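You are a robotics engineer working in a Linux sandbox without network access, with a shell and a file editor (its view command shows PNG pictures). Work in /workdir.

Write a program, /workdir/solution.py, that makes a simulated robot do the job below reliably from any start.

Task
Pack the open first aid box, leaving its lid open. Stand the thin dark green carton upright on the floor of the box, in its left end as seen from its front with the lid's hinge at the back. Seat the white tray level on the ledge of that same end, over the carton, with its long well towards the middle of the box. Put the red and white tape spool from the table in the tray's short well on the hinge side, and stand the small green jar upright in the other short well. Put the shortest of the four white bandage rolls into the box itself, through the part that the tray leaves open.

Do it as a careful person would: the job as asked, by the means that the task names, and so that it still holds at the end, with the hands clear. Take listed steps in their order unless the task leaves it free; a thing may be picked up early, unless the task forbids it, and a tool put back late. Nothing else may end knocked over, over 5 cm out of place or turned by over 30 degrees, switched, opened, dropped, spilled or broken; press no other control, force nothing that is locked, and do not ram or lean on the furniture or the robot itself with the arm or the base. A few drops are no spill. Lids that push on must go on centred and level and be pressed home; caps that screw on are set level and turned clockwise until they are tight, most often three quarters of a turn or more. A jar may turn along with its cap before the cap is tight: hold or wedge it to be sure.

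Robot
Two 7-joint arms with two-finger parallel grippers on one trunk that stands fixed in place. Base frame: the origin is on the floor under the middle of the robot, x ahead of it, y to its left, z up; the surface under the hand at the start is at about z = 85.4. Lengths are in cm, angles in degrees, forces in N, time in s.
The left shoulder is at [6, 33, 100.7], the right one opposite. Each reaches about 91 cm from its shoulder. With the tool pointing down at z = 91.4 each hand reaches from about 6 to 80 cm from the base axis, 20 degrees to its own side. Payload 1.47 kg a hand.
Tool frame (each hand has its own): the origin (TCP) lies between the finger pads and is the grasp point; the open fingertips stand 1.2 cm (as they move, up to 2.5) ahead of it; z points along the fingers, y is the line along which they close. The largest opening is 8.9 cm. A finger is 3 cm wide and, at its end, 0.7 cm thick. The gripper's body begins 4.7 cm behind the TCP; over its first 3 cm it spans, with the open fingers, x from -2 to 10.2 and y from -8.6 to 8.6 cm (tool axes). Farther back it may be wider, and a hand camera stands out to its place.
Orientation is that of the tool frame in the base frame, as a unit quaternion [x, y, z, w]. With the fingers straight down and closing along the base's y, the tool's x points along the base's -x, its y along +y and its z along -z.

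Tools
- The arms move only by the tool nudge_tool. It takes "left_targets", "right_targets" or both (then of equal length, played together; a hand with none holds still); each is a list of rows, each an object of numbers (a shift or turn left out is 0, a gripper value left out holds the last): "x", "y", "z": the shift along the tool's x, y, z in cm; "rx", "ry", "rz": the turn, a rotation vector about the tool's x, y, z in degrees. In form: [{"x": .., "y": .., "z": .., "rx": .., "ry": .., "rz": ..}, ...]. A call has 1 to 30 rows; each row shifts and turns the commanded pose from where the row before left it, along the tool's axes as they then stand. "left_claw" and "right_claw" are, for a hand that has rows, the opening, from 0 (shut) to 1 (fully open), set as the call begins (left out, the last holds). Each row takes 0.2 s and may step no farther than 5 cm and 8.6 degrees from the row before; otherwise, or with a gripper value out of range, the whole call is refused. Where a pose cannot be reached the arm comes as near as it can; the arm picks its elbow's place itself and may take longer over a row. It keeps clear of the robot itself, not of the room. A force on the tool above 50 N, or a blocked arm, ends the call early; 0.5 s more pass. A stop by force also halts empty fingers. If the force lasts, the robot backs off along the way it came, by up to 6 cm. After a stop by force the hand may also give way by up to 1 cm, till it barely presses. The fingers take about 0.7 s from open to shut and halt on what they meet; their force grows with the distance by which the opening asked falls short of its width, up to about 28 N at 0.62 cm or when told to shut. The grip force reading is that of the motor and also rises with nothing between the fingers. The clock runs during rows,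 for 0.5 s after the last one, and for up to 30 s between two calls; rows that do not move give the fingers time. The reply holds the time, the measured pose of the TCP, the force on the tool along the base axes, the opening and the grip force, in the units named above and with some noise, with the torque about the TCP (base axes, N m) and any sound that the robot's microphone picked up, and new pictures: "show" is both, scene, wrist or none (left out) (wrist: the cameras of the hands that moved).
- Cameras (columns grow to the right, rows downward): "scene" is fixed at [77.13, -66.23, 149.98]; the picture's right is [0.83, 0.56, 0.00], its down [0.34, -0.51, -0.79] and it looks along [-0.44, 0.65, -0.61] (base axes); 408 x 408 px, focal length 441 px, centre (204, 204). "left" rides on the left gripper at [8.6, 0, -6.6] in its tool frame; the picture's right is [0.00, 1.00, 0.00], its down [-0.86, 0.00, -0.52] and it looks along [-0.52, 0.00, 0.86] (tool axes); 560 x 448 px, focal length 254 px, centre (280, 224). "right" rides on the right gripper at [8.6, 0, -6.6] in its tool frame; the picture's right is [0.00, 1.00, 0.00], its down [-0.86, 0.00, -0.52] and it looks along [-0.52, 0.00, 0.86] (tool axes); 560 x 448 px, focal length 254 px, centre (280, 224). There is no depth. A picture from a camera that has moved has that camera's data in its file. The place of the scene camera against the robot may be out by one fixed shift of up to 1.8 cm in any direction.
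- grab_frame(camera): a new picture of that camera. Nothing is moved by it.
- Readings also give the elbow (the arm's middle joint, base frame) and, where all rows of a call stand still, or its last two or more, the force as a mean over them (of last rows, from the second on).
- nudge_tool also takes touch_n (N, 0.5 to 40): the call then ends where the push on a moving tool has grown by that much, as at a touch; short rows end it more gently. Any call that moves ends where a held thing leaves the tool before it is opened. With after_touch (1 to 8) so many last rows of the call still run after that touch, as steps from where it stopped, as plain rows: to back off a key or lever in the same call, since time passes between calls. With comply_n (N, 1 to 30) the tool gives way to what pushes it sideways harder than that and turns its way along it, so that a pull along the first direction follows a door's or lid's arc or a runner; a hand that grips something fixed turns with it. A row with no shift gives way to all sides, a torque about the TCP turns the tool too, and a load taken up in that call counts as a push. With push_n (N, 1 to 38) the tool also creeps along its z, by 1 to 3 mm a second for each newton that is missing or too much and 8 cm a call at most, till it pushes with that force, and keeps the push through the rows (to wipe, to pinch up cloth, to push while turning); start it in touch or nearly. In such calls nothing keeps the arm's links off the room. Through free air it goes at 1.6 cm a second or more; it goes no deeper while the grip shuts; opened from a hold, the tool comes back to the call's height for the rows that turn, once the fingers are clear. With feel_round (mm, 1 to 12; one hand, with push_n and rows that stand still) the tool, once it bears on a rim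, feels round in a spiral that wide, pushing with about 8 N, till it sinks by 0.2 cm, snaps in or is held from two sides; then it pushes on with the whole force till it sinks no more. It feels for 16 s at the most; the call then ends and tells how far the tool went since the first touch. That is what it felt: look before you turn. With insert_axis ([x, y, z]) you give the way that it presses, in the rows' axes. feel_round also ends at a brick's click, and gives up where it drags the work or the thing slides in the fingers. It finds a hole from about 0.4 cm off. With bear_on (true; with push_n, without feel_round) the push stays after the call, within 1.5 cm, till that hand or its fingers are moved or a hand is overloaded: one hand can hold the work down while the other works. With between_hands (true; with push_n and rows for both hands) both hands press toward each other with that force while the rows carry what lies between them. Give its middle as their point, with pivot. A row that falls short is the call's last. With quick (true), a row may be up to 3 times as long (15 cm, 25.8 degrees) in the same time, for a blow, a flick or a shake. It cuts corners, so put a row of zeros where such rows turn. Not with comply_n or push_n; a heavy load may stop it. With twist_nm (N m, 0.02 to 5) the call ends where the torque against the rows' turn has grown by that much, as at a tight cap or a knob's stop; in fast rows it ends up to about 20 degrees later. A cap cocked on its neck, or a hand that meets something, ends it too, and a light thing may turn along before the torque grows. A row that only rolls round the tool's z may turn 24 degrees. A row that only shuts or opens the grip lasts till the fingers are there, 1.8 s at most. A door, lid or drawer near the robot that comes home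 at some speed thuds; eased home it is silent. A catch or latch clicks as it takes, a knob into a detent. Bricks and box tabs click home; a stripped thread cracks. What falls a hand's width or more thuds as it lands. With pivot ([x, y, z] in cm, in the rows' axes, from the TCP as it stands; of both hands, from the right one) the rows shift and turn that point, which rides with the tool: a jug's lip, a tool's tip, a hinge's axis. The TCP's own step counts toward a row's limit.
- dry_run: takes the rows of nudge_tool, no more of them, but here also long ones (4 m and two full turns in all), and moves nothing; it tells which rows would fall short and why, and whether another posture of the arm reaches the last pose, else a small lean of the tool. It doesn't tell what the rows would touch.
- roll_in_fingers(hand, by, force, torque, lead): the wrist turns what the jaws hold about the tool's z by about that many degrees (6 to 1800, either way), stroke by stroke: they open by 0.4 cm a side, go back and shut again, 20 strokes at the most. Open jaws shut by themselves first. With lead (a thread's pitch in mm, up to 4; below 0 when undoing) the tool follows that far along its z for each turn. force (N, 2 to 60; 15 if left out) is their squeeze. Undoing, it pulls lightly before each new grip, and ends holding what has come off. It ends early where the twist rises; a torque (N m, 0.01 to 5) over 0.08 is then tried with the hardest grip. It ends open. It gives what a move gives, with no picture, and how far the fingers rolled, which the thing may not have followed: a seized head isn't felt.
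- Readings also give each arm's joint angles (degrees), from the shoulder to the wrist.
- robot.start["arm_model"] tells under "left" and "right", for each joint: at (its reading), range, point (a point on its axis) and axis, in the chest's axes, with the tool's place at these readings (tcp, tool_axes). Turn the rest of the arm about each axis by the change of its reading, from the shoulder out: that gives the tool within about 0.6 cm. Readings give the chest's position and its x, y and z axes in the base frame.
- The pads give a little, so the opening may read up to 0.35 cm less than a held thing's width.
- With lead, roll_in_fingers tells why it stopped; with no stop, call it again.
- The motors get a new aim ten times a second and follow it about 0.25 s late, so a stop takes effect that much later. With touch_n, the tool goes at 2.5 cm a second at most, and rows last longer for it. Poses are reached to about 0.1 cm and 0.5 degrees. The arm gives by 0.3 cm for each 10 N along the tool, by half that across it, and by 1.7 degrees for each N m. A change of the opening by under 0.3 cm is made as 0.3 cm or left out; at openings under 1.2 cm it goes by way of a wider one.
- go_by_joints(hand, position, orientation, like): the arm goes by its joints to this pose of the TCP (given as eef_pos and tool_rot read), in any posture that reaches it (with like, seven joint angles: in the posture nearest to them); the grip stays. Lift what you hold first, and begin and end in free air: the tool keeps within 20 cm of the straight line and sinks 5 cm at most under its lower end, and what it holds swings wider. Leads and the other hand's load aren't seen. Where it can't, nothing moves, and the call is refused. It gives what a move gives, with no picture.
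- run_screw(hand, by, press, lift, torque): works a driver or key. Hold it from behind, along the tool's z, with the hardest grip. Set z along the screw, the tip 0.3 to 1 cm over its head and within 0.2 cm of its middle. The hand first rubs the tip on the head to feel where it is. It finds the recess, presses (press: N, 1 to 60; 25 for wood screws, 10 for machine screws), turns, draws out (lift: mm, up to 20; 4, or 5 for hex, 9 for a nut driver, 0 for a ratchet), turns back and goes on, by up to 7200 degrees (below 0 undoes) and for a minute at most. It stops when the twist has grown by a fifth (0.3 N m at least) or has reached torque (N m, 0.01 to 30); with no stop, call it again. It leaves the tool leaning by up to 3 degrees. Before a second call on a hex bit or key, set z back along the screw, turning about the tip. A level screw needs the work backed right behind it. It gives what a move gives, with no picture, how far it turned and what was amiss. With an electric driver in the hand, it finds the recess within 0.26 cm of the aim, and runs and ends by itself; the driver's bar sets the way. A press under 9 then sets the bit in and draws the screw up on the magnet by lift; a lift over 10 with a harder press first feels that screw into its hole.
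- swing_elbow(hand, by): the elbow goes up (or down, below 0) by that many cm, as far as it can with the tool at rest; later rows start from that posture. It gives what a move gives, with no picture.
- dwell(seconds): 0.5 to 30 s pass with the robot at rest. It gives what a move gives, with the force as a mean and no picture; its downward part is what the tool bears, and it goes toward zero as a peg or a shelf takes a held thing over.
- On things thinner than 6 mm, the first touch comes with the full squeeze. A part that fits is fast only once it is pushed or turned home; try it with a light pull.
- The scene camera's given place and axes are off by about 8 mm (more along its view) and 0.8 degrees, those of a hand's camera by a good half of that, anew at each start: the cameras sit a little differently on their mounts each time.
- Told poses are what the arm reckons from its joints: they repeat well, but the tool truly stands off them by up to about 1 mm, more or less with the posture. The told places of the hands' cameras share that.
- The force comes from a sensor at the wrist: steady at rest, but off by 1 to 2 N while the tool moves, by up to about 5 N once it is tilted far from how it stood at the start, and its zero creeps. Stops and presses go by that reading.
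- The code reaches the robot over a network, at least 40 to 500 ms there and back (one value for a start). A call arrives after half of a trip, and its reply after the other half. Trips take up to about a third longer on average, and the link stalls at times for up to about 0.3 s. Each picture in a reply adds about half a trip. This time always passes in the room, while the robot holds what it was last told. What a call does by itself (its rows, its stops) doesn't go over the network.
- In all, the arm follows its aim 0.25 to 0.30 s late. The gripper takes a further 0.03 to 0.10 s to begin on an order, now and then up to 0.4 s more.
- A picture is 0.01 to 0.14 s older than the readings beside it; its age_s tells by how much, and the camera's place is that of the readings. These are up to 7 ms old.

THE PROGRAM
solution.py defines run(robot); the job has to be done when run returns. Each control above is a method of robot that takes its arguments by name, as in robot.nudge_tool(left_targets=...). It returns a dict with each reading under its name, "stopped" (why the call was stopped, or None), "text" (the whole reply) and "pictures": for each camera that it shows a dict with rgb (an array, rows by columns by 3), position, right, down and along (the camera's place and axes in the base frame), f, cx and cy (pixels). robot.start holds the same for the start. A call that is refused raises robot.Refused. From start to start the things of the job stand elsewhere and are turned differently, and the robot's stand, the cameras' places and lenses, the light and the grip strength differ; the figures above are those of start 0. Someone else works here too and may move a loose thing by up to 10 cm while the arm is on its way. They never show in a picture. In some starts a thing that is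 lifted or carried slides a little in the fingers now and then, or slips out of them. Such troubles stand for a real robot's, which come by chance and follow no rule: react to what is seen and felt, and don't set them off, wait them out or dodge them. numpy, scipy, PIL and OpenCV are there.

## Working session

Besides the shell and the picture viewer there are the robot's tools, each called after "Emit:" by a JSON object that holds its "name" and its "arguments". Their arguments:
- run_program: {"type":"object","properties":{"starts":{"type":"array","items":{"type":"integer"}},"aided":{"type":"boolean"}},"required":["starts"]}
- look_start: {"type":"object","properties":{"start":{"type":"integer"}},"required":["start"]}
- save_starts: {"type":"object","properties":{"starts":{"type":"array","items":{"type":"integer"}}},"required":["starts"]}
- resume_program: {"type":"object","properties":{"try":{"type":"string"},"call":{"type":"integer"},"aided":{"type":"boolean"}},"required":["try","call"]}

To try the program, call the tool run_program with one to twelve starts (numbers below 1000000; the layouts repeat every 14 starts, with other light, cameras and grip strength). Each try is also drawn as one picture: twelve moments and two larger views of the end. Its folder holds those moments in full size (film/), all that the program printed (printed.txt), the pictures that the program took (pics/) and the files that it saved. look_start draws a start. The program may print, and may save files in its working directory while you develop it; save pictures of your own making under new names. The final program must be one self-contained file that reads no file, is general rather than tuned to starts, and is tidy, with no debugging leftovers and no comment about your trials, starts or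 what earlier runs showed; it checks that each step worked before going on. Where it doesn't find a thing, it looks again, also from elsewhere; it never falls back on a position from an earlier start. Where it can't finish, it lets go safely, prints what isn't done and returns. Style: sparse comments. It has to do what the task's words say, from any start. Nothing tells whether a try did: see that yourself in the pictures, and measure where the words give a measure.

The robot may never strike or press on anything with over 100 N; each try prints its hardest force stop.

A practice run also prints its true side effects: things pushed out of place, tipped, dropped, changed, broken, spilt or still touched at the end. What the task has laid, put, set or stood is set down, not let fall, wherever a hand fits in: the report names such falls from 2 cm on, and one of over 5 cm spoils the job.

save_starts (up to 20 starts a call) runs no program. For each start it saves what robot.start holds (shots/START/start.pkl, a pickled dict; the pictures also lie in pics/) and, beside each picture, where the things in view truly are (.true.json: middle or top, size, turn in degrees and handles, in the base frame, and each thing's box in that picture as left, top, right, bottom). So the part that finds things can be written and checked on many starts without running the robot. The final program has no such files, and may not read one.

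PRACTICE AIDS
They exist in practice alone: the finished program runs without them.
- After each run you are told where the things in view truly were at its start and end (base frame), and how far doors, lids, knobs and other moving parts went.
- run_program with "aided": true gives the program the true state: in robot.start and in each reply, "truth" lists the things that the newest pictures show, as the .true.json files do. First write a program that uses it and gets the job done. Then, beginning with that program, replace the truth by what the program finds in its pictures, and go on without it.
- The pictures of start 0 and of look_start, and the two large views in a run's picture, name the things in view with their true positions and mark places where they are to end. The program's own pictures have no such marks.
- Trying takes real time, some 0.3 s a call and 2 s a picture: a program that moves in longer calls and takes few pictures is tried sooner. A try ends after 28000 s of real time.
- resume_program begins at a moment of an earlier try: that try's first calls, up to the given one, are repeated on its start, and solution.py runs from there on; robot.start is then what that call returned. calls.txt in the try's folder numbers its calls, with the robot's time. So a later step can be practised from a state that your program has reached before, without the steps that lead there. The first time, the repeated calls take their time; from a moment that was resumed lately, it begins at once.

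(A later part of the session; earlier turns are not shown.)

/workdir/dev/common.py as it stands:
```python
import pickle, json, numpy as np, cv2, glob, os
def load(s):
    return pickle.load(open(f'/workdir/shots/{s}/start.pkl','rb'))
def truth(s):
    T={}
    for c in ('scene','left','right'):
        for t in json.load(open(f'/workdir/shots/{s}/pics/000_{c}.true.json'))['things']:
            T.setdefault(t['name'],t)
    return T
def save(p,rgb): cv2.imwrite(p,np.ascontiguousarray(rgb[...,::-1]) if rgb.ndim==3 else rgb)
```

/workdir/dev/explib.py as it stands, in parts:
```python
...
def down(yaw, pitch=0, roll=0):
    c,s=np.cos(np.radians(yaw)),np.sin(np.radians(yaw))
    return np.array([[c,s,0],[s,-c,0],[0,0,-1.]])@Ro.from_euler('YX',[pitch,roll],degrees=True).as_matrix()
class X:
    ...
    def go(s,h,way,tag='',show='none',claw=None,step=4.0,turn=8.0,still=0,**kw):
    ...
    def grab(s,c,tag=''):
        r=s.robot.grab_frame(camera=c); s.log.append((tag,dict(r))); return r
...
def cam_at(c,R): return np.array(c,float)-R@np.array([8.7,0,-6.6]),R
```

```bash
cd /workdir; ls runs/002_start3 runs/002_start3/*/; cut -c1-900 runs/002_start3/printed.txt; cat runs/002_start3/calls.txt | cut -c1-200
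```

```text
runs/002_start3:
calls.txt
film
film.png
log.pkl
pics
printed.txt
solution.py

runs/002_start3/film/:
00_0s.png
01_8s.png
02_16s.png
03_16s.png
04_23s.png
05_28s.png
06_34s.png
07_40s.png
08_47s.png
09_47s.png
10_55s.png
11_59s.png

runs/002_start3/pics/:
000_left.json
000_left.png
000_right.json
000_right.png
000_scene.json
000_scene.png
001_right.json
001_right.png
002_right.json
002_right.png
003_left.json
003_left.png
004_left.json
004_left.png
006_left.json
006_left.png
007_left.json
007_left.png
009_left.json
009_left.png
010_left.json
010_left.png
012_left.json
012_left.png
013_left.json
013_left.png
015_left.json
015_left.png
016_left.json
016_left.png
018_left.json
018_left.png
022_right.json
022_right.png
023_right.json
023_right.png
024_right.json
024_right.png
026_right.json
026_right.png
027_right.json
027_right.png
028_right.json
028_right.png
['Refused', 'start']
r0 right t 1.5 err [-0.04  0.1  -0.05] [0.   0.   0.23] stop None w 8.88 0.0 [-0.1, 0.1, -0.1] [64.4, -46.4, -30.4, 101.6, -24.5, 118.2, -149.9]
dict_keys(['stopped', 'text', 'taken', 'truth', 'pictures']) taken
time: 1.5
left_eef_pos: [31.82, 3.83, 116.57]
left_tool_rot: [-0.001, 1.0, 0.0, 0.0]
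left_ft_force: [0.2, 0.3, 0.2]
left_torque: [-0.05, 0.02, 0.0]
left_gripper_width: 8.88
left_finger_force: 0.0
left_joint angles: [40.1, -14.2, 6.8, 98.9, 1.7, 95.2, -133.0]
left_elbow: [3.98, 33.9, 130.41]
right_eef_pos: [31.96, -35.9, 121.95]
right_tool_rot: [-0.002, 1.0, 0.0, 0.0]
right_ft_force: [-0.1, 0.1, -0.1]
right_torque: [-0.01, -0.02, 0.0]
right_gripper_width: 8.88
right_finger_force: 0.0
right_joint angles: [64.4, -46.4, -30.4, 101.6, -24.5, 118.2, -149.9]
right_elbow: [0.61, -50.5, 124.17]
right joints allow a turn about the tool's z of: [360.0, -80.0]
chest position: [0.01, 0.01, 100.7]
chest axes: [[1.0, 0.0, 0.0], [0.0, 1.0, -0.0001], [0.0, 0.0001, 1.0]]
l0 left t 4.4 err [ 0.03 -0.04 -0.05] [-0.02 -0.3  -0.11] stop None w 8.88 0.0 [1.2, 0.7, 1.1] [39.6, 18.4, 7.8, 89.5, 11.9, 86.0, -135.1]
l1 left t 8.1 err [ 0.   -0.02  0.04] [-0.16  0.16 -0.  ] stop None w 8.88 0.1 [0.1, -0.1, 0.1] [46.3, -3.4, 10.2, 116.1, 0.9, 67.1, -33.8]
l2 left t 11.8 err [-0.04  0.03 -0.07] [0.34 0.34 0.23] stop None w 8.88 0.1 [0.3, 0.3, 0.2] [44.9, -1.6, 15.0, 111.0, 0.6, 71.0, 59.9]
l3 left t 15.5 err [ 0.02 -0.03  0.06] [-0.16  0.   -0.08] stop None w 8.88 0.1 [-0.2, 0.2, -0.2] [44.8, 4.0, 15.3, 107.8, -1.1, 68.3, 150.4]
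l4 left t 19.2 err [-0.06  0.    0.08] [ 0.15 -0.28 -0.21] stop None w 8.88 0.2 [-0.7, -0.9, -0.3] [36.8, 5.5, 14.5, 88.9, -17.8, 73.4, 54.3]
l5 left t 22.9 err [-0.02  0.05 -0.03] [-0.3   0.26  0.22] stop None w 8.88 0.0 [0.8, -0.1, -0.3] [25.7, 29.2, 12.8, 58.1, 2.1, 87.3, -53.0]
l6 left t 24.8 err [ 0.09 -0.01  0.07] [ 0.21 -0.32  0.04] stop None w 8.88 0.0 [1.1, -0.4, -0.4] [14.9, 14.6, 12.2, 90.5, 10.7, 68.6, -66.9]
l7 left t 28.3 err [-0.73  2.89 -2.21] [-2.55  2.38 26.5 ] stop None w 8.88 0.0 [0.5, 0.2, 0.0] [28.4, 50.8, 16.1, 21.8, -4.9, 110.1, -116.4]
l8 left t 31.2 err [ 0.06 -0.03 -0.06] [0.   0.11 0.  ] stop None w 8.88 0.0 [0.1, 0.4, 0.3] [23.0, 40.4, 17.2, 46.2, -11.0, 94.6, -144.5]
l9 left t 33.8 err [0.07 0.04 0.05] [ 0.11 -0.36 -0.01] stop None w 8.88 0.0 [0.6, 0.3, 0.4] [10.2, 1.5, 20.2, 111.8, 4.4, 75.1, -151.1]
l10 left t 37.5 err [-0.06  0.01 -0.02] [ 0.08  0.08 -0.  ] stop None w 8.88 0.0 [0.4, -0.1, -0.3] [3.6, -20.6, 27.0, 130.7, 9.9, 68.2, -64.6]
{'stopped': None, 'text': "left hand would fall short: row 2, 3 (row 2: the arm would meet the robot's body; short by 0.0 cm and 11.0 degrees; no clear posture reaches the last pose from here)", 'left hand would fall short': "row 2, 3 (row 2: the arm would meet the robot's body; short by 0.0 cm and 11.0 degrees; no clear posture reaches the last pose from here)", 'truth': [{'name': 'dark green carton', 'centre': [37.5, 9.2, 87.9], 'size': [2.2, 6.6, 6.2], 'yaw': -62.0, 'tilt': 0, 'foot_top_z': [84.8, 91.0]}, {'name': 'left end of the first aid box', 'top': [57.5, -0.6, 85.1], 'size': [9.8, 11.6], 'yaw': -95.0}, {'name': 'white tray', 'centre': [31.1, -7.6, 86.4], 'size': [12.7, 14.8, 3.1], 'yaw': 36.0, 'tilt': 0, 'foot_top_z': [84.8, 87.9]}, {'name': 'first aid box ledge', 'top': [57.5, -0.5, 94.1], 'size':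 [12.6, 14.8], 'yaw': -95.0}, {'name': 'tape spool', 'centre': [46.2, -31.8, 86.2]
lpark left t 39.8 err [0.04 0.08 0.01] [-0.    0.16 -0.  ] stop None w 8.88 0.1 [0.2, 0.2, -0.8] [0.9, -31.9, 9.2, 115.3, 4.9, 96.3, -80.7]
r0 right t 42.6 err [ 0.04 -0.08  0.01] [ 0.01 -0.13  0.11] stop None w 8.88 0.1 [-0.8, -0.1, 0.1] [80.8, -28.2, -57.6, 128.5, -19.3, 77.5, -145.9]
r1 right t 44.8 err [-0.04 -0.01 -0.03] [ 0.11  0.1  -0.01] stop None w 8.88 0.0 [-0.7, -0.3, 0.1] [109.5, -25.9, -98.0, 110.2, -23.9, 77.8, -159.5]
r2 right t 46.9 err [-0.03 -0.05 -0.02] [0.   0.21 0.  ] stop None w 8.88 0.0 [-0.8, -0.3, 0.0] [141.4, -45.1, -118.4, 75.3, -35.5, 91.1, -159.5]
r3 right t 49.0 err [-0.05  0.    0.04] [ 0.08 -0.13 -0.35] stop None w 8.88 0.0 [-0.7, -0.2, 0.1] [148.5, -45.4, -118.2, 48.5, -37.8, 111.9, -168.0]
rbox right t 51.7 err [-0.09  0.04 -0.1 ] [-0.23  0.    0.11] stop None w 8.88 0.0 [-0.1, -0.1, -0.1] [156.6, -32.9, -111.4, 70.8, -30.7, 95.3, -141.5]
rbox right t 55.4 err [ 0.04 -0.02 -0.01] [-0.16  0.   -0.16] stop None w 8.88 0.1 [-0.3, -0.1, -0.2] [157.4, -19.0, -124.9, 80.2, -15.6, 88.7, -58.4]
rpark right t 58.7 err [-0.05 -0.07 -0.03] [0.   0.11 0.23] stop None w 8.88 0.1 [-0.4, 0.0, -0.4] [170.6, 33.3, -164.3, 115.4, 8.6, 96.9, -175.4]
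1 1.5 s nudge_tool
2 1.9 s grab_frame
3 4.4 s nudge_tool
4 8.1 s nudge_tool
5 11.8 s nudge_tool
6 15.5 s nudge_tool
7 19.2 s nudge_tool
8 22.9 s nudge_tool
9 24.8 s nudge_tool
10 28.3 s nudge_tool
11 31.2 s nudge_tool
12 33.8 s nudge_tool
13 37.5 s nudge_tool
14 37.8 s dry_run
15 39.8 s nudge_tool
16 42.6 s nudge_tool
17 44.8 s nudge_tool
18 46.9 s nudge_tool
19 49.0 s nudge_tool
20 51.7 s nudge_tool
21 55.4 s nudge_tool
22 58.7 s nudge_tool
```

View /workdir/runs/002_start3/film.png

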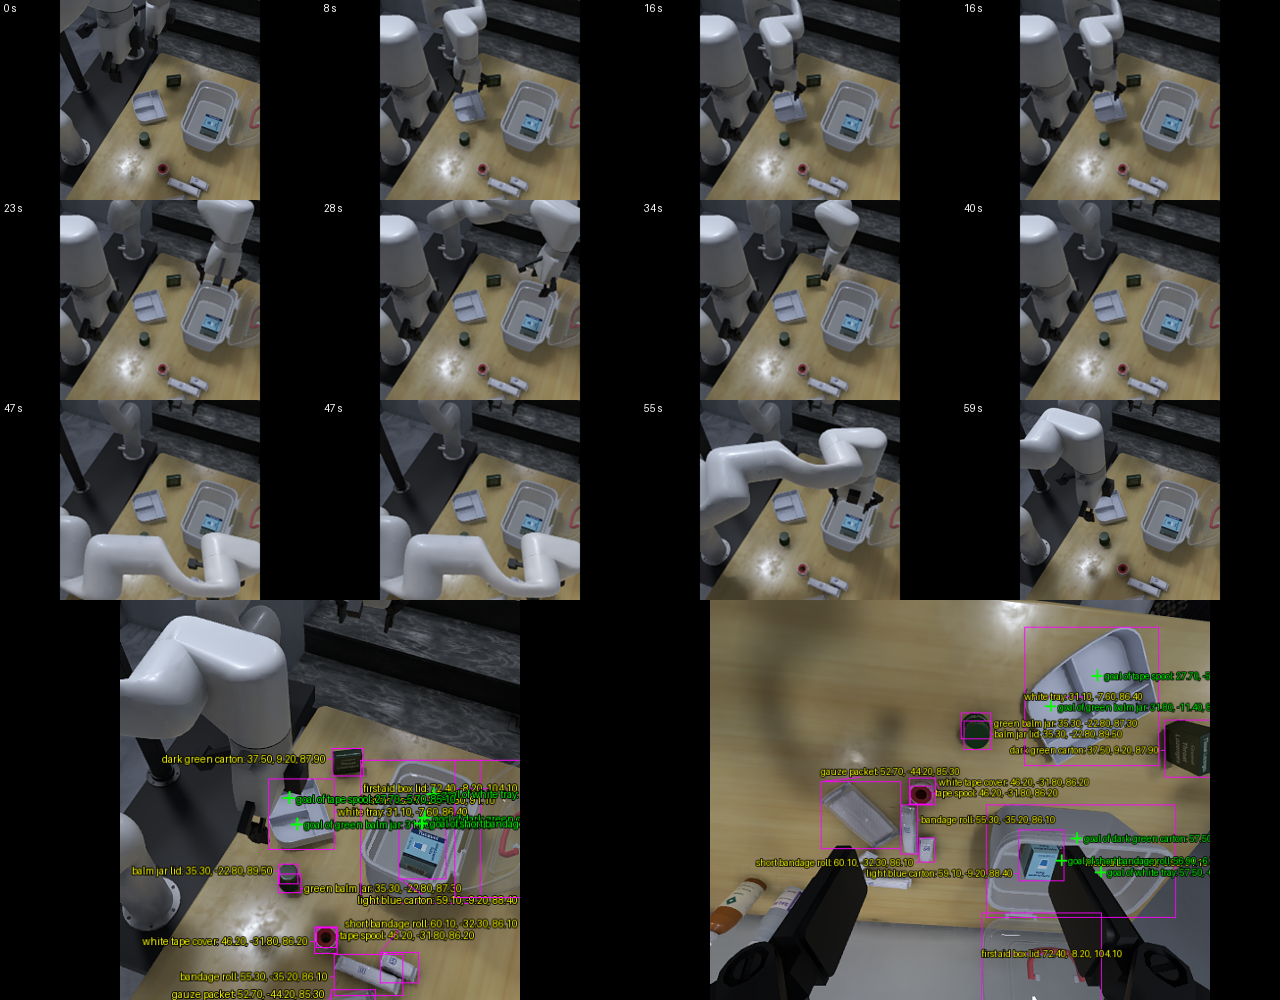

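```bash
cd /workdir/dev; cat >> common.py <<'E'
def mont(ims,nc=3,out=None,scale=1):
    h=max(i.shape[0] for i in ims); w=max(i.shape[1] for i in ims)
    nr=(len(ims)+nc-1)//nc
    M=np.zeros((nr*h,nc*w,3),np.uint8)
    for k,i in enumerate(ims):
        if i.ndim==2: i=np.dstack([i]*3)
        M[k//nc*h:k//nc*h+i.shape[0],k%nc*w:k%nc*w+i.shape[1]]=i
    if scale!=1: M=cv2.resize(M,None,fx=scale,fy=scale,interpolation=cv2.INTER_AREA if scale<1 else cv2.INTER_CUBIC)
    if out: save(out,M)
    return M
def rd(p): return cv2.imread(p)[...,::-1].copy()
def lab(im,t):
    im=im.copy(); cv2.putText(im,str(t),(4,16),0,0.5,(255,255,0),1,cv2.LINE_AA); return im
E
cat > mp.py <<'E'
import sys
from common import *
run=glob.glob(f'/workdir/runs/{int(sys.argv[1]):03d}_*')[0]
fs=sorted(glob.glob(run+'/pics/*.png'))
sel=sys.argv[2]
if ':' in sel:
    a,b=sel.split(':'); fs=[f for f in fs if int(a)<=int(os.path.basename(f)[:3])<=int(b)]
else:
    k=[int(i) for i in sel.split(',')]; fs=[f for f in fs if int(os.path.basename(f)[:3]) in k]
nc=int(sys.argv[3]) if len(sys.argv)>3 else 3
sc=float(sys.argv[4]) if len(sys.argv)>4 else 1
mont([lab(rd(f),os.path.basename(f)) for f in fs],nc,'/workdir/dev/v/a.png',sc)
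E
python3 mp.py 2 3:15
```

```text
(no output)
```

View /workdir/dev/v/a.png

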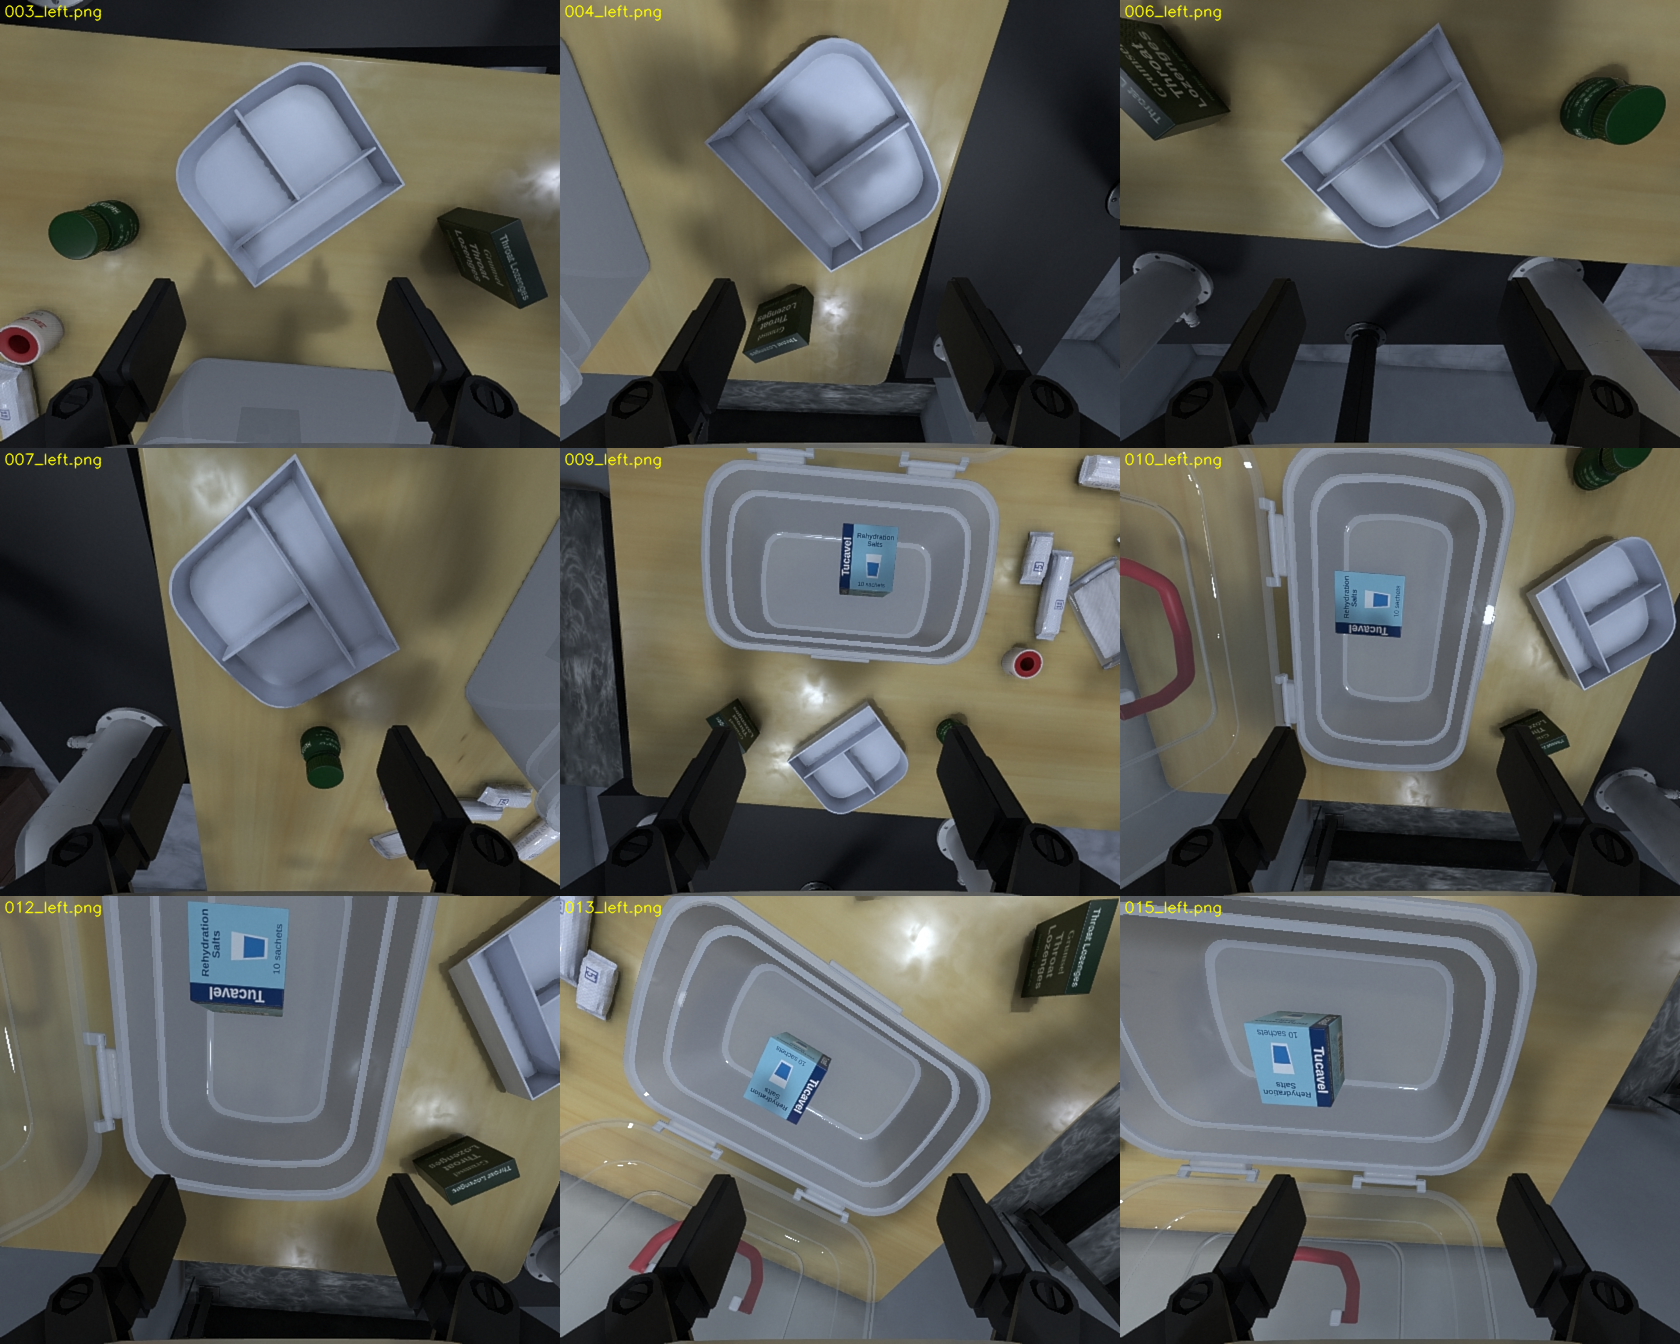

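```bash
cd /workdir/dev; python3 mp.py 2 16,22,23,24,26,28
```

```text
(no output)
```

View /workdir/dev/v/a.png

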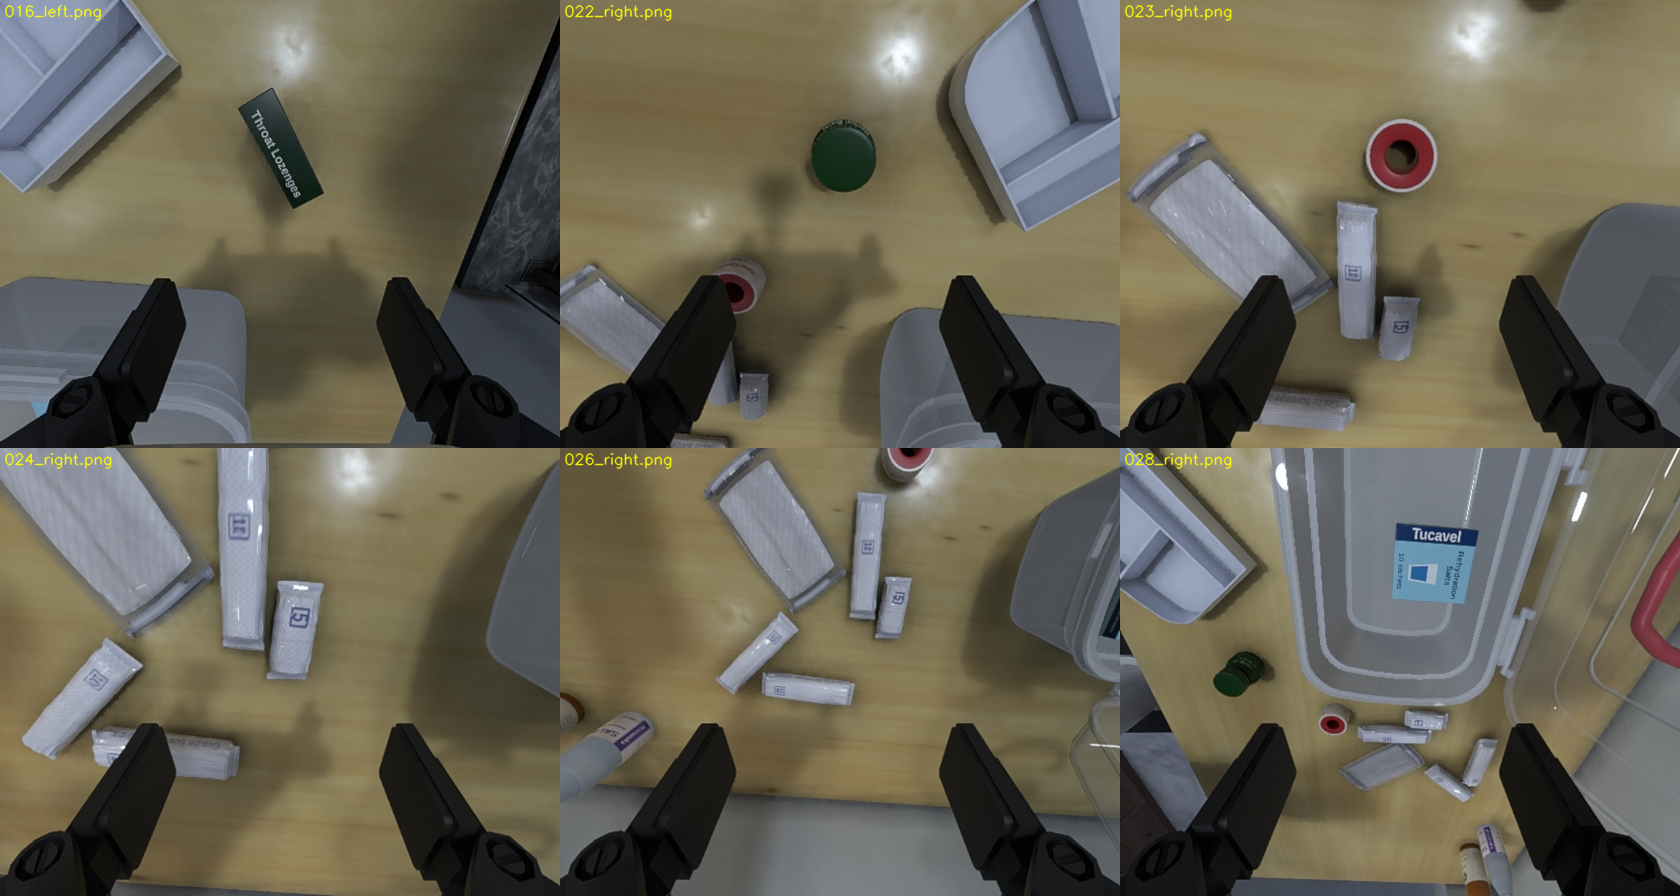

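```bash
cd /workdir/dev; cat >> common.py <<'E'
def rundir(n): return glob.glob(f'/workdir/runs/{int(n):03d}_*')[0]
def pic(run,k,cam=None):
    f=sorted(glob.glob(rundir(run)+f'/pics/{k:03d}_{cam or "*"}.png'))[0]
    d=json.load(open(f[:-4]+'.json')); d={a:np.array(b) if isinstance(b,list) else b for a,b in d.items()}
    d['rgb']=rd(f); d['name']=os.path.basename(f)[4:-4]; return d
def proj(p,X):
    q=(X-p['position'])@np.c_[p['right'],p['down'],p['along']]
    return q[...,:2]/q[...,2:]*p['f']+[p['cx']-.5,p['cy']-.5]
def rect(p,c,yaw,z,w,h,k=30,grid=True):
    u,v=np.meshgrid((np.arange(w*k)+.5)/k-w/2,h/2-(np.arange(h*k)+.5)/k)
    a=np.radians(yaw)
    X=np.dstack([c[0]+u*np.cos(a)-v*np.sin(a),c[1]+u*np.sin(a)+v*np.cos(a),u*0+z])
    im=cv2.remap(p['rgb'],proj(p,X).astype('f4'),None,cv2.INTER_CUBIC)
    if grid: im[::k,::k]=(255,0,0); im[h*k//2,::3]=(0,255,0); im[::3,w*k//2]=(0,255,0)
    return im
E
python3 -c "
from common import *
mont([rect(pic(2,9),(56.9,-6.77),-95,97.4,30,22,28),rect(pic(2,9),(56.9,-6.77),-95,94.1,30,22,28),rect(pic(2,3),(31.1,-7.6),36,87.9,16,16,40),rect(pic(2,4),(31.1,-7.6),36,87.9,16,16,40)],2,'v/a.png')"
```

```text
(no output)
```

View /workdir/dev/v/a.png

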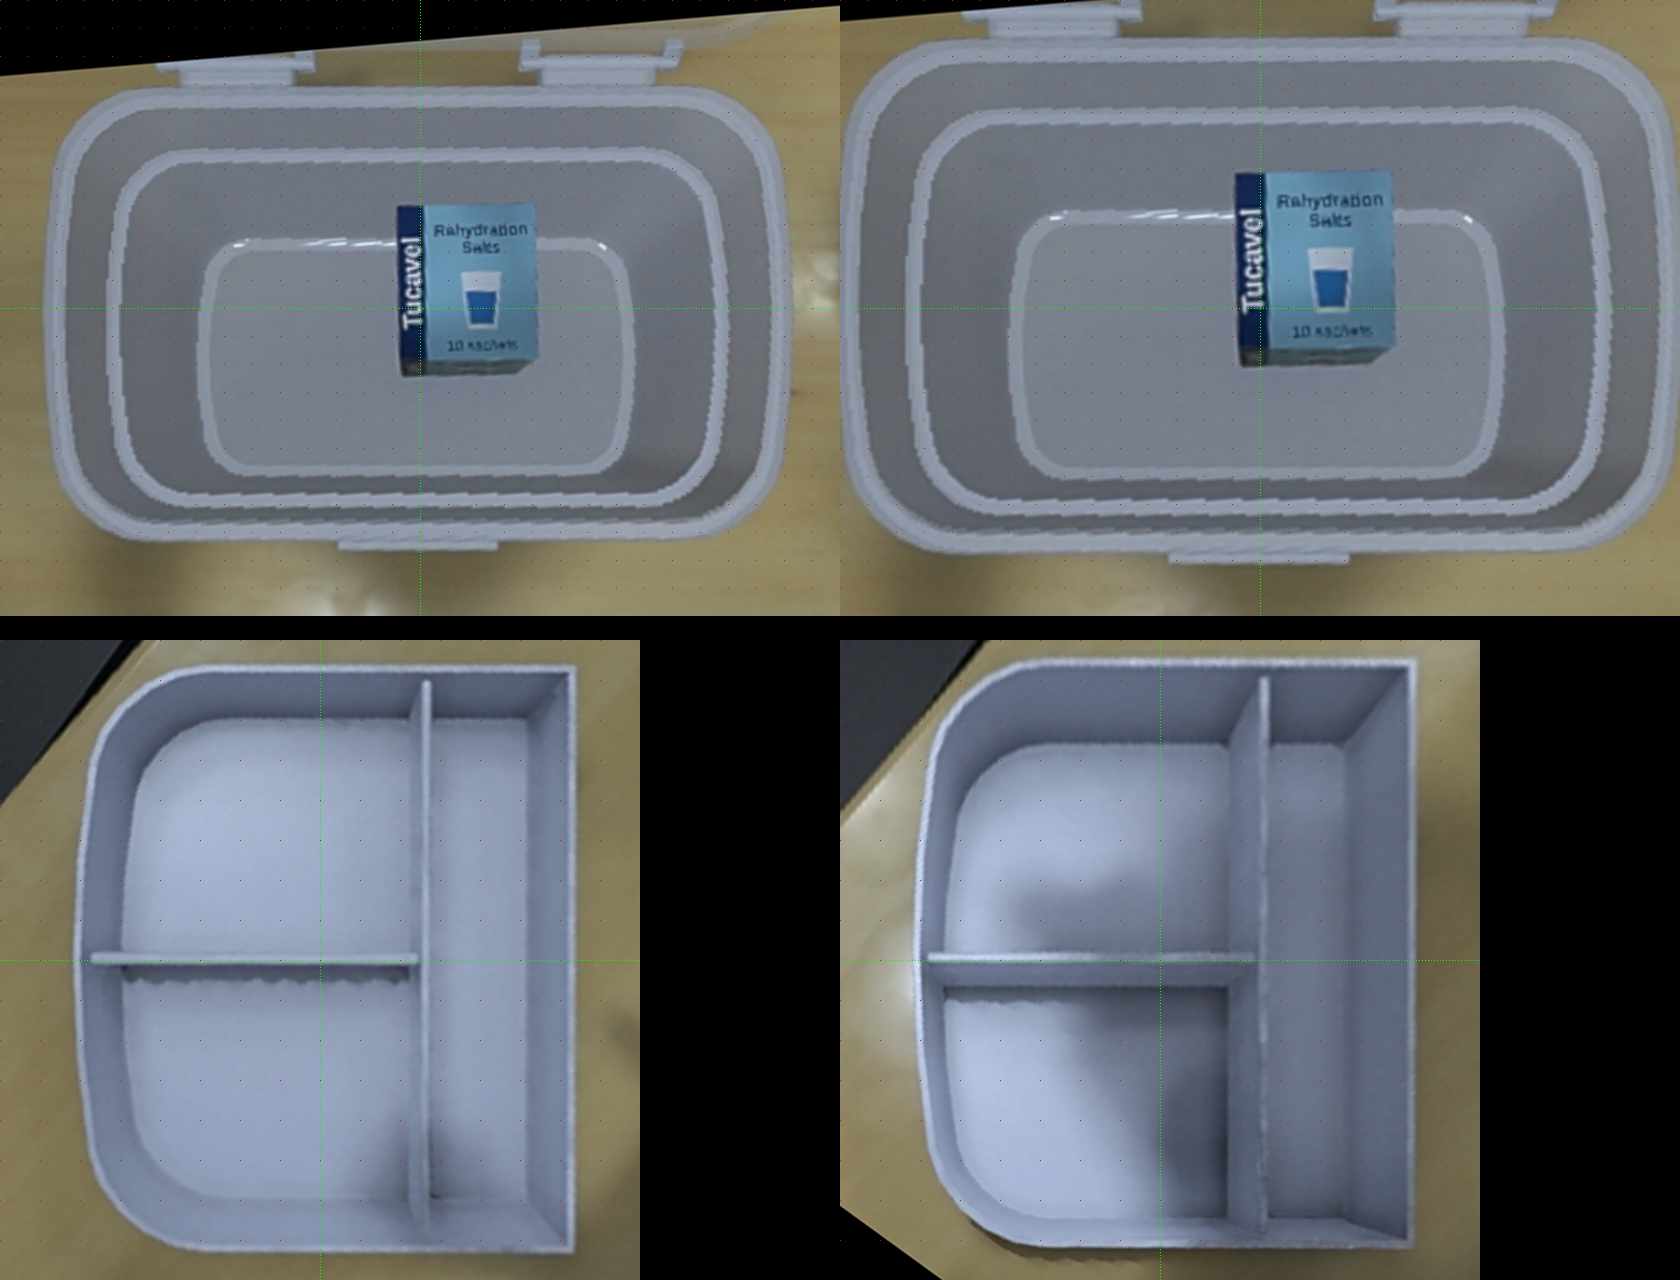

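```bash
cd /workdir; cat dev/explib.py - > solution.py <<'E'
def run(robot):
    x=X(robot)
    try: body(x,robot)
    finally: x.save()
def body(x,robot):
    L='left';Rt='right'
    x.go(Rt,[((32,-30,125),down(-135))],'r0')
    A=np.array([[0,0,1.],[-1,0,0],[0,-1,0]]).T
    x.go(L,[((33,12,112),down(-90)),((33,-5,103),A)],'l0')
    x.go(Rt,[cam_at((33,-3,135),down(-90,10))],'r1','both',still=2)
    for c in (0.6,0.3,0.0):
        x.go(L,[],f'claw{c}','wrist',claw=c,still=5); x.grab(Rt,f'A{c}')
    B=A@Ro.from_euler('z',90,degrees=True).as_matrix()
    x.go(L,[((33,-5,110),B)],'l1',still=2)
    for c in (0.0,0.3,0.6,1):
        x.go(L,[],f'claw{c}',claw=c,still=5); x.grab(Rt,f'B{c}')
    C=B@Ro.from_euler('z',90,degrees=True).as_matrix()
    x.go(L,[((33,-5,110),C)],'l2',still=2)
    for c in (1,0.6,0.3,0):
        x.go(L,[],f'claw{c}',claw=c,still=5); x.grab(Rt,f'C{c}')
E
```

```text
(no output)
```

Emit:
{"name": "run_program", "arguments": {"starts": [2], "aided": true}}

```text
start 2: the program ran to its end; ended at 36 s after 27 calls; force stops 0; side effects: none; picture: runs/003_start2/film.png
truly, at the start (base frame, cm): dark green carton middle [44.6, 21.8, 88.5], turned 4.0 degrees; left end of the first aid box top [62.4, 9.3, 85.7], turned -94.0 degrees; white tray middle [33.5, 4.3, 87.0], turned -3.0 degrees; first aid box ledge top [62.4, 9.4, 94.6], turned -94.0 degrees; tape spool middle [51.8, -22.2, 86.8], turned -74.0 degrees; tray's back well top [32.1, 7.9, 85.7], turned -3.0 degrees; green balm jar middle [40.8, -13.5, 87.9], turned -94.0 degrees; tray's front well top [31.7, 0.9, 85.7], turned -3.0 degrees; short bandage roll middle [65.8, -22.4, 86.7]; first aid box middle [62.3, 3.1, 91.7], turned -94.0 degrees; balm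 jar lid middle [40.8, -13.5, 90.1], turned -94.0 degrees
truly, at the end (base frame, cm): dark green carton middle [44.6, 21.8, 88.5], turned 4.0 degrees; left end of the first aid box top [62.4, 9.3, 85.7], turned -94.0 degrees; white tray middle [33.5, 4.3, 87.0], turned -3.0 degrees; first aid box ledge top [62.4, 9.4, 94.6], turned -94.0 degrees; tape spool middle [51.8, -22.2, 86.8], turned -74.0 degrees; tray's back well top [32.1, 7.9, 85.7], turned -3.0 degrees; green balm jar middle [40.8, -13.5, 87.9], turned -94.0 degrees; tray's front well top [31.7, 0.9, 85.7], turned -3.0 degrees; short bandage roll middle [65.8, -22.4, 86.7]; first aid box middle [62.3, 3.1, 91.7], turned -94.0 degrees; balm jar lid middle [40.8, -13.5, 90.1], turned -94.0 degrees; white tape cover middle [51.8, -22.2, 86.8], turned -74.0 degrees; light blue carton middle [64.2, 0.7, 89.0], turned -93.0 degrees; bandage roll middle [61.0, -25.3, 86.6]
r0 right t 2.5 err [-0.03  0.09  0.06] [0.02 0.26 0.03] stop None w 8.88 0.0 [-0.1, -0.3, -0.2] [90.7, -46.7, -32.1, 92.1, -28.4, 126.4, -175.4]
l0 left t 7.9 err [ 0.02 -0.04  0.02] [0. 0. 0.] stop None w 8.88 0.0 [1.5, 1.3, -0.2] [50.9, -14.1, -19.6, 153.0, 112.8, 66.9, -145.9]
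r1 right t 10.6 err [-0.16 -9.41 -0.72] [  2.65  -1.22 -12.04] stop None w 8.88 0.1 [-0.3, 0.0, 0.0] [175.1, -40.6, -59.9, 57.3, -51.1, 140.5, -175.5]
claw0.6 left t 12.7 [ 32.99  -5.03 103.02] w 5.29 0.1 [1.4, 2.1, -0.1] None
claw0.3 left t 14.7 [ 32.99  -5.03 103.02] w 2.67 0.1 [1.5, 2.1, 0.0] None
claw0.0 left t 16.8 [ 32.99  -5.03 103.02] w 0.0 17.9 [1.6, 1.8, -0.3] None
l1 left t 20.1 err [ 0.03 -0.02 -0.99] [ 0.16 12.1   0.41] stop None w 0.0 18.1 [1.8, 1.6, -0.5] [-50.2, -74.6, 67.8, 157.9, 150.1, 119.2, -175.2]
claw0.0 left t 21.6 [ 33.01  -5.04 109.06] w 0.0 17.9 [1.8, 1.6, -0.5] None
claw0.3 left t 23.7 [ 33.01  -5.04 109.06] w 2.67 0.1 [1.9, 1.7, -0.5] None
claw0.6 left t 25.5 [ 33.01  -5.04 109.06] w 5.29 0.1 [1.8, 1.5, -0.5] None
claw1 left t 27.6 [ 33.01  -5.04 109.06] w 8.88 0.0 [2.0, 1.7, -0.5] None
l2 left t 28.4 err [ 0.   -0.04 -0.95] [ -0.13 101.77   0.52] stop None w 8.88 0.0 [1.7, 1.9, -0.6] [-50.2, -74.7, 67.6, 157.9, 150.0, 119.2, -175.5]
claw1 left t 30.0 [ 33.    -5.04 109.04] w 8.88 0.0 [1.6, 1.9, -0.5] None
claw0.6 left t 31.8 [ 33.    -5.04 109.04] w 5.29 0.0 [1.7, 1.8, -0.6] None
claw0.3 left t 33.7 [ 33.    -5.04 109.04] w 2.67 0.0 [1.6, 1.9, -0.6] None
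claw0 left t 35.9 [ 33.    -5.04 109.04] w 0.0 18.1 [1.7, 1.9, -0.5] None
```

```bash
cd /workdir/dev; ls ../runs/003_start2/pics/*.png | xargs -n1 basename | tr '\n' ' '; python3 -c "
from common import *
L=pickle.load(open(rundir(3)+'/log.pkl','rb'))
ims=[]
for t,r in L:
    if t in('r1','l1'): print(r['text'])
    if t in ('r1','A0.3','A0.0','B0.3'): ims.append(lab(r['pictures']['right']['rgb'],t))
    if t in ('claw0.3','claw0.0') and 'left' in r['pictures']: ims.append(lab(r['pictures']['left']['rgb'],t))
mont(ims,3,'v/a.png')
"
```

```text
000_left.png 000_right.png 000_scene.png 004_right.png 004_scene.png 005_left.png 006_right.png 007_left.png 008_right.png 009_left.png 011_right.png 014_right.png 017_right.png 019_right.png 021_right.png 025_right.png 027_right.png 029_right.png 032_right.png time: 10.6
left_eef_pos: [32.98, -5.03, 103.02]
left_tool_rot: [-0.499, 0.501, -0.499, -0.501]
left_ft_force: [1.4, 2.1, -0.1]
left_torque: [-0.01, -0.01, -0.2]
left_gripper_width: 8.88
left_finger_force: 0.1
left_joint angles: [50.8, -14.2, -19.5, 153.1, 112.7, 66.8, -145.7]
left_elbow: [5.9, 35.91, 130.3]
right_eef_pos: [32.84, -4.99, 126.27]
right_tool_rot: [-0.627, 0.776, -0.046, -0.044]
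right_ft_force: [-0.3, 0.0, 0.0]
right_torque: [0.0, -0.04, 0.01]
right_gripper_width: 8.88
right_finger_force: 0.1
right_joint angles: [175.1, -40.6, -59.9, 57.3, -51.1, 140.5, -175.5]
right_elbow: [23.42, -29.88, 124.7]
right hand out of reach, approached as far as the arm can: row 7 (row 7: joint 1, 7 at its end (1 is at the shoulder); short by 1.7 cm and 2.0 degrees)
right joints allow a turn about the tool's z of: [360.0, 0.0]
chest position: [-0.02, -0.01, 100.7]
chest axes: [[1.0, 0.0, 0.0001], [0.0, 1.0, 0.0], [-0.0001, 0.0, 1.0]]
time: 20.1
left_eef_pos: [33.03, -5.02, 109.01]
left_tool_rot: [-0.077, 0.704, -0.702, -0.072]
left_ft_force: [1.8, 1.6, -0.5]
left_torque: [-0.06, -0.01, -0.25]
left_gripper_width: 0.0
left_finger_force: 18.1
left_joint angles: [-50.2, -74.6, 67.8, 157.9, 150.1, 119.2, -175.2]
left_elbow: [-8.0, 8.6, 110.4]
left hand out of reach, approached as far as the arm can: row 11 (row 11: the arm would meet the robot's body; short by 0.4 cm and 5.0 degrees)
right_eef_pos: [32.8, -5.03, 126.29]
right_tool_rot: [-0.627, 0.776, -0.046, -0.044]
right_ft_force: [-0.2, 0.1, -0.2]
right_torque: [-0.02, -0.02, 0.01]
right_gripper_width: 8.88
right_finger_force: 0.0
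right_joint angles: [175.0, -40.6, -59.8, 57.3, -51.0, 140.6, -175.5]
right_elbow: [23.4, -30.01, 124.71]
left joints allow a turn about the tool's z of: [0.0, -360.0]
chest position: [-0.01, -0.01, 100.7]
chest axes: [[1.0, 0.0, 0.0], [0.0, 1.0, 0.0], [0.0, 0.0, 1.0]]
```

View /workdir/dev/v/a.png

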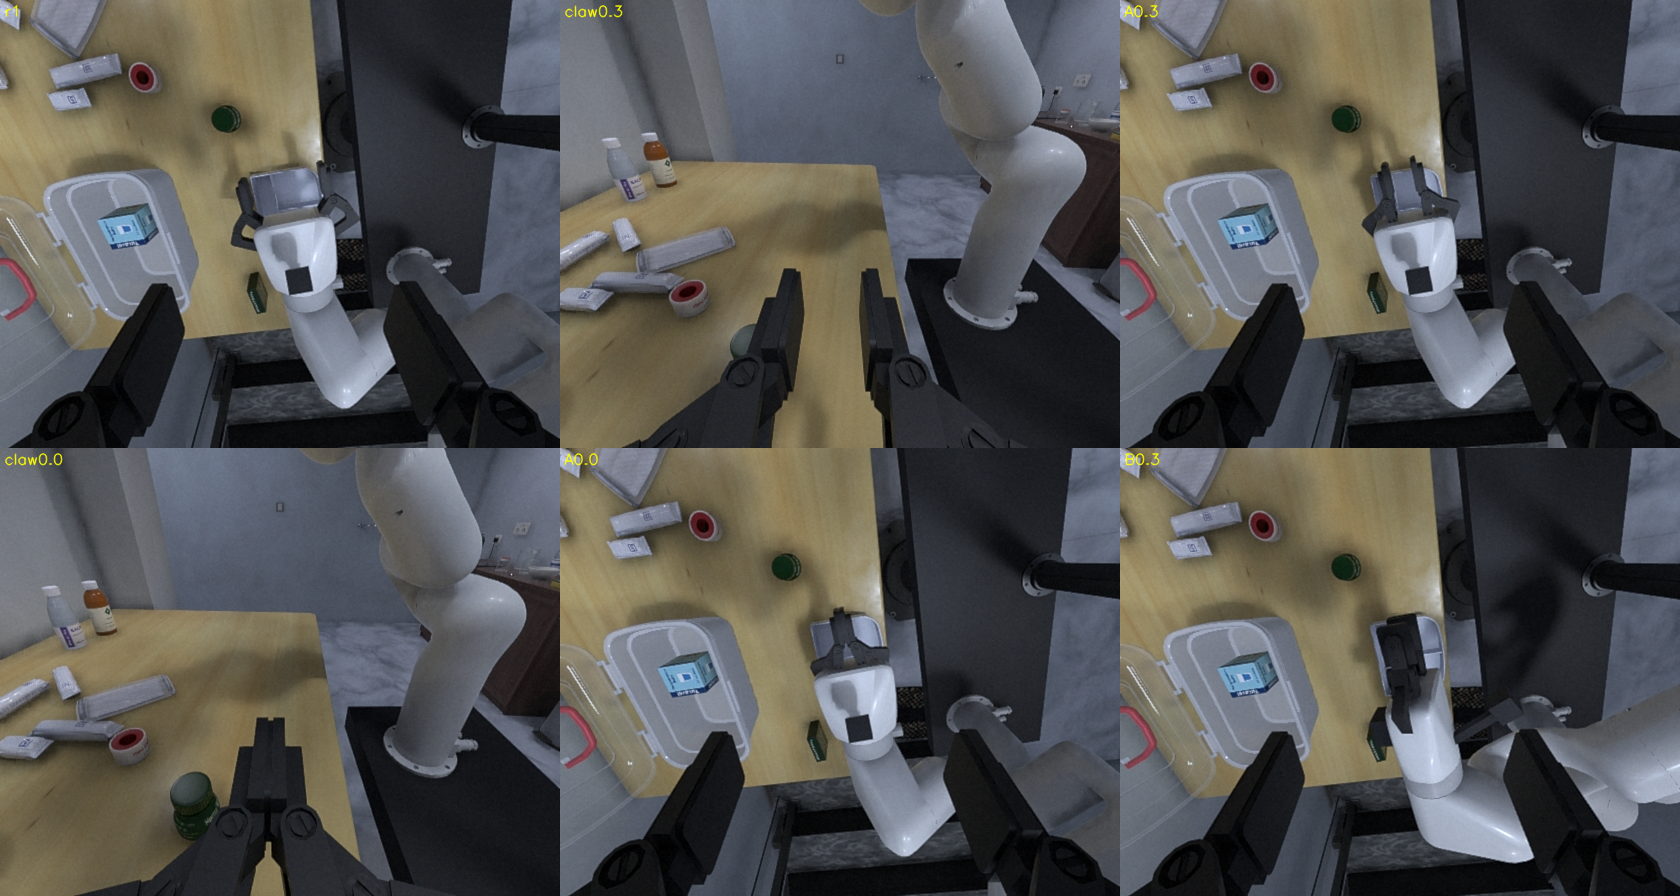

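```bash
cd /workdir/dev; python3 -c "
from common import *
from scipy.spatial.transform import Rotation as Ro
L=pickle.load(open(rundir(3)+'/log.pkl','rb'))
ims=[]
k=20
for t,r in L:
    if 'left_eef_pos' in r: p=np.array(r['left_eef_pos']); R=Ro.from_quat(r['left_tool_rot']).as_matrix()
    if t in ('r1','A0.6','A0.3','A0.0','B0.3','B1'):
        a,z=np.meshgrid(np.arange(26*k)/k-13,4-np.arange(28*k)/k)
        X=p+a[...,None]*R[:,0 if t[0]=='B' else 1]+z[...,None]*R[:,2]
        P=r['pictures']['right']
        im=cv2.remap(P['rgb'],proj(P,X).astype('f4'),None,cv2.INTER_CUBIC)
        im=(255*(im/255)**.6).astype('u1')
        im[::k,::k]=(255,0,0); im[4*k::5*k,::3]=(0,255,0); im[::3,3*k::5*k]=(0,255,0)
        ims.append(lab(im,t))
mont(ims,3,'v/a.png')
"
```

```text
(no output)
```

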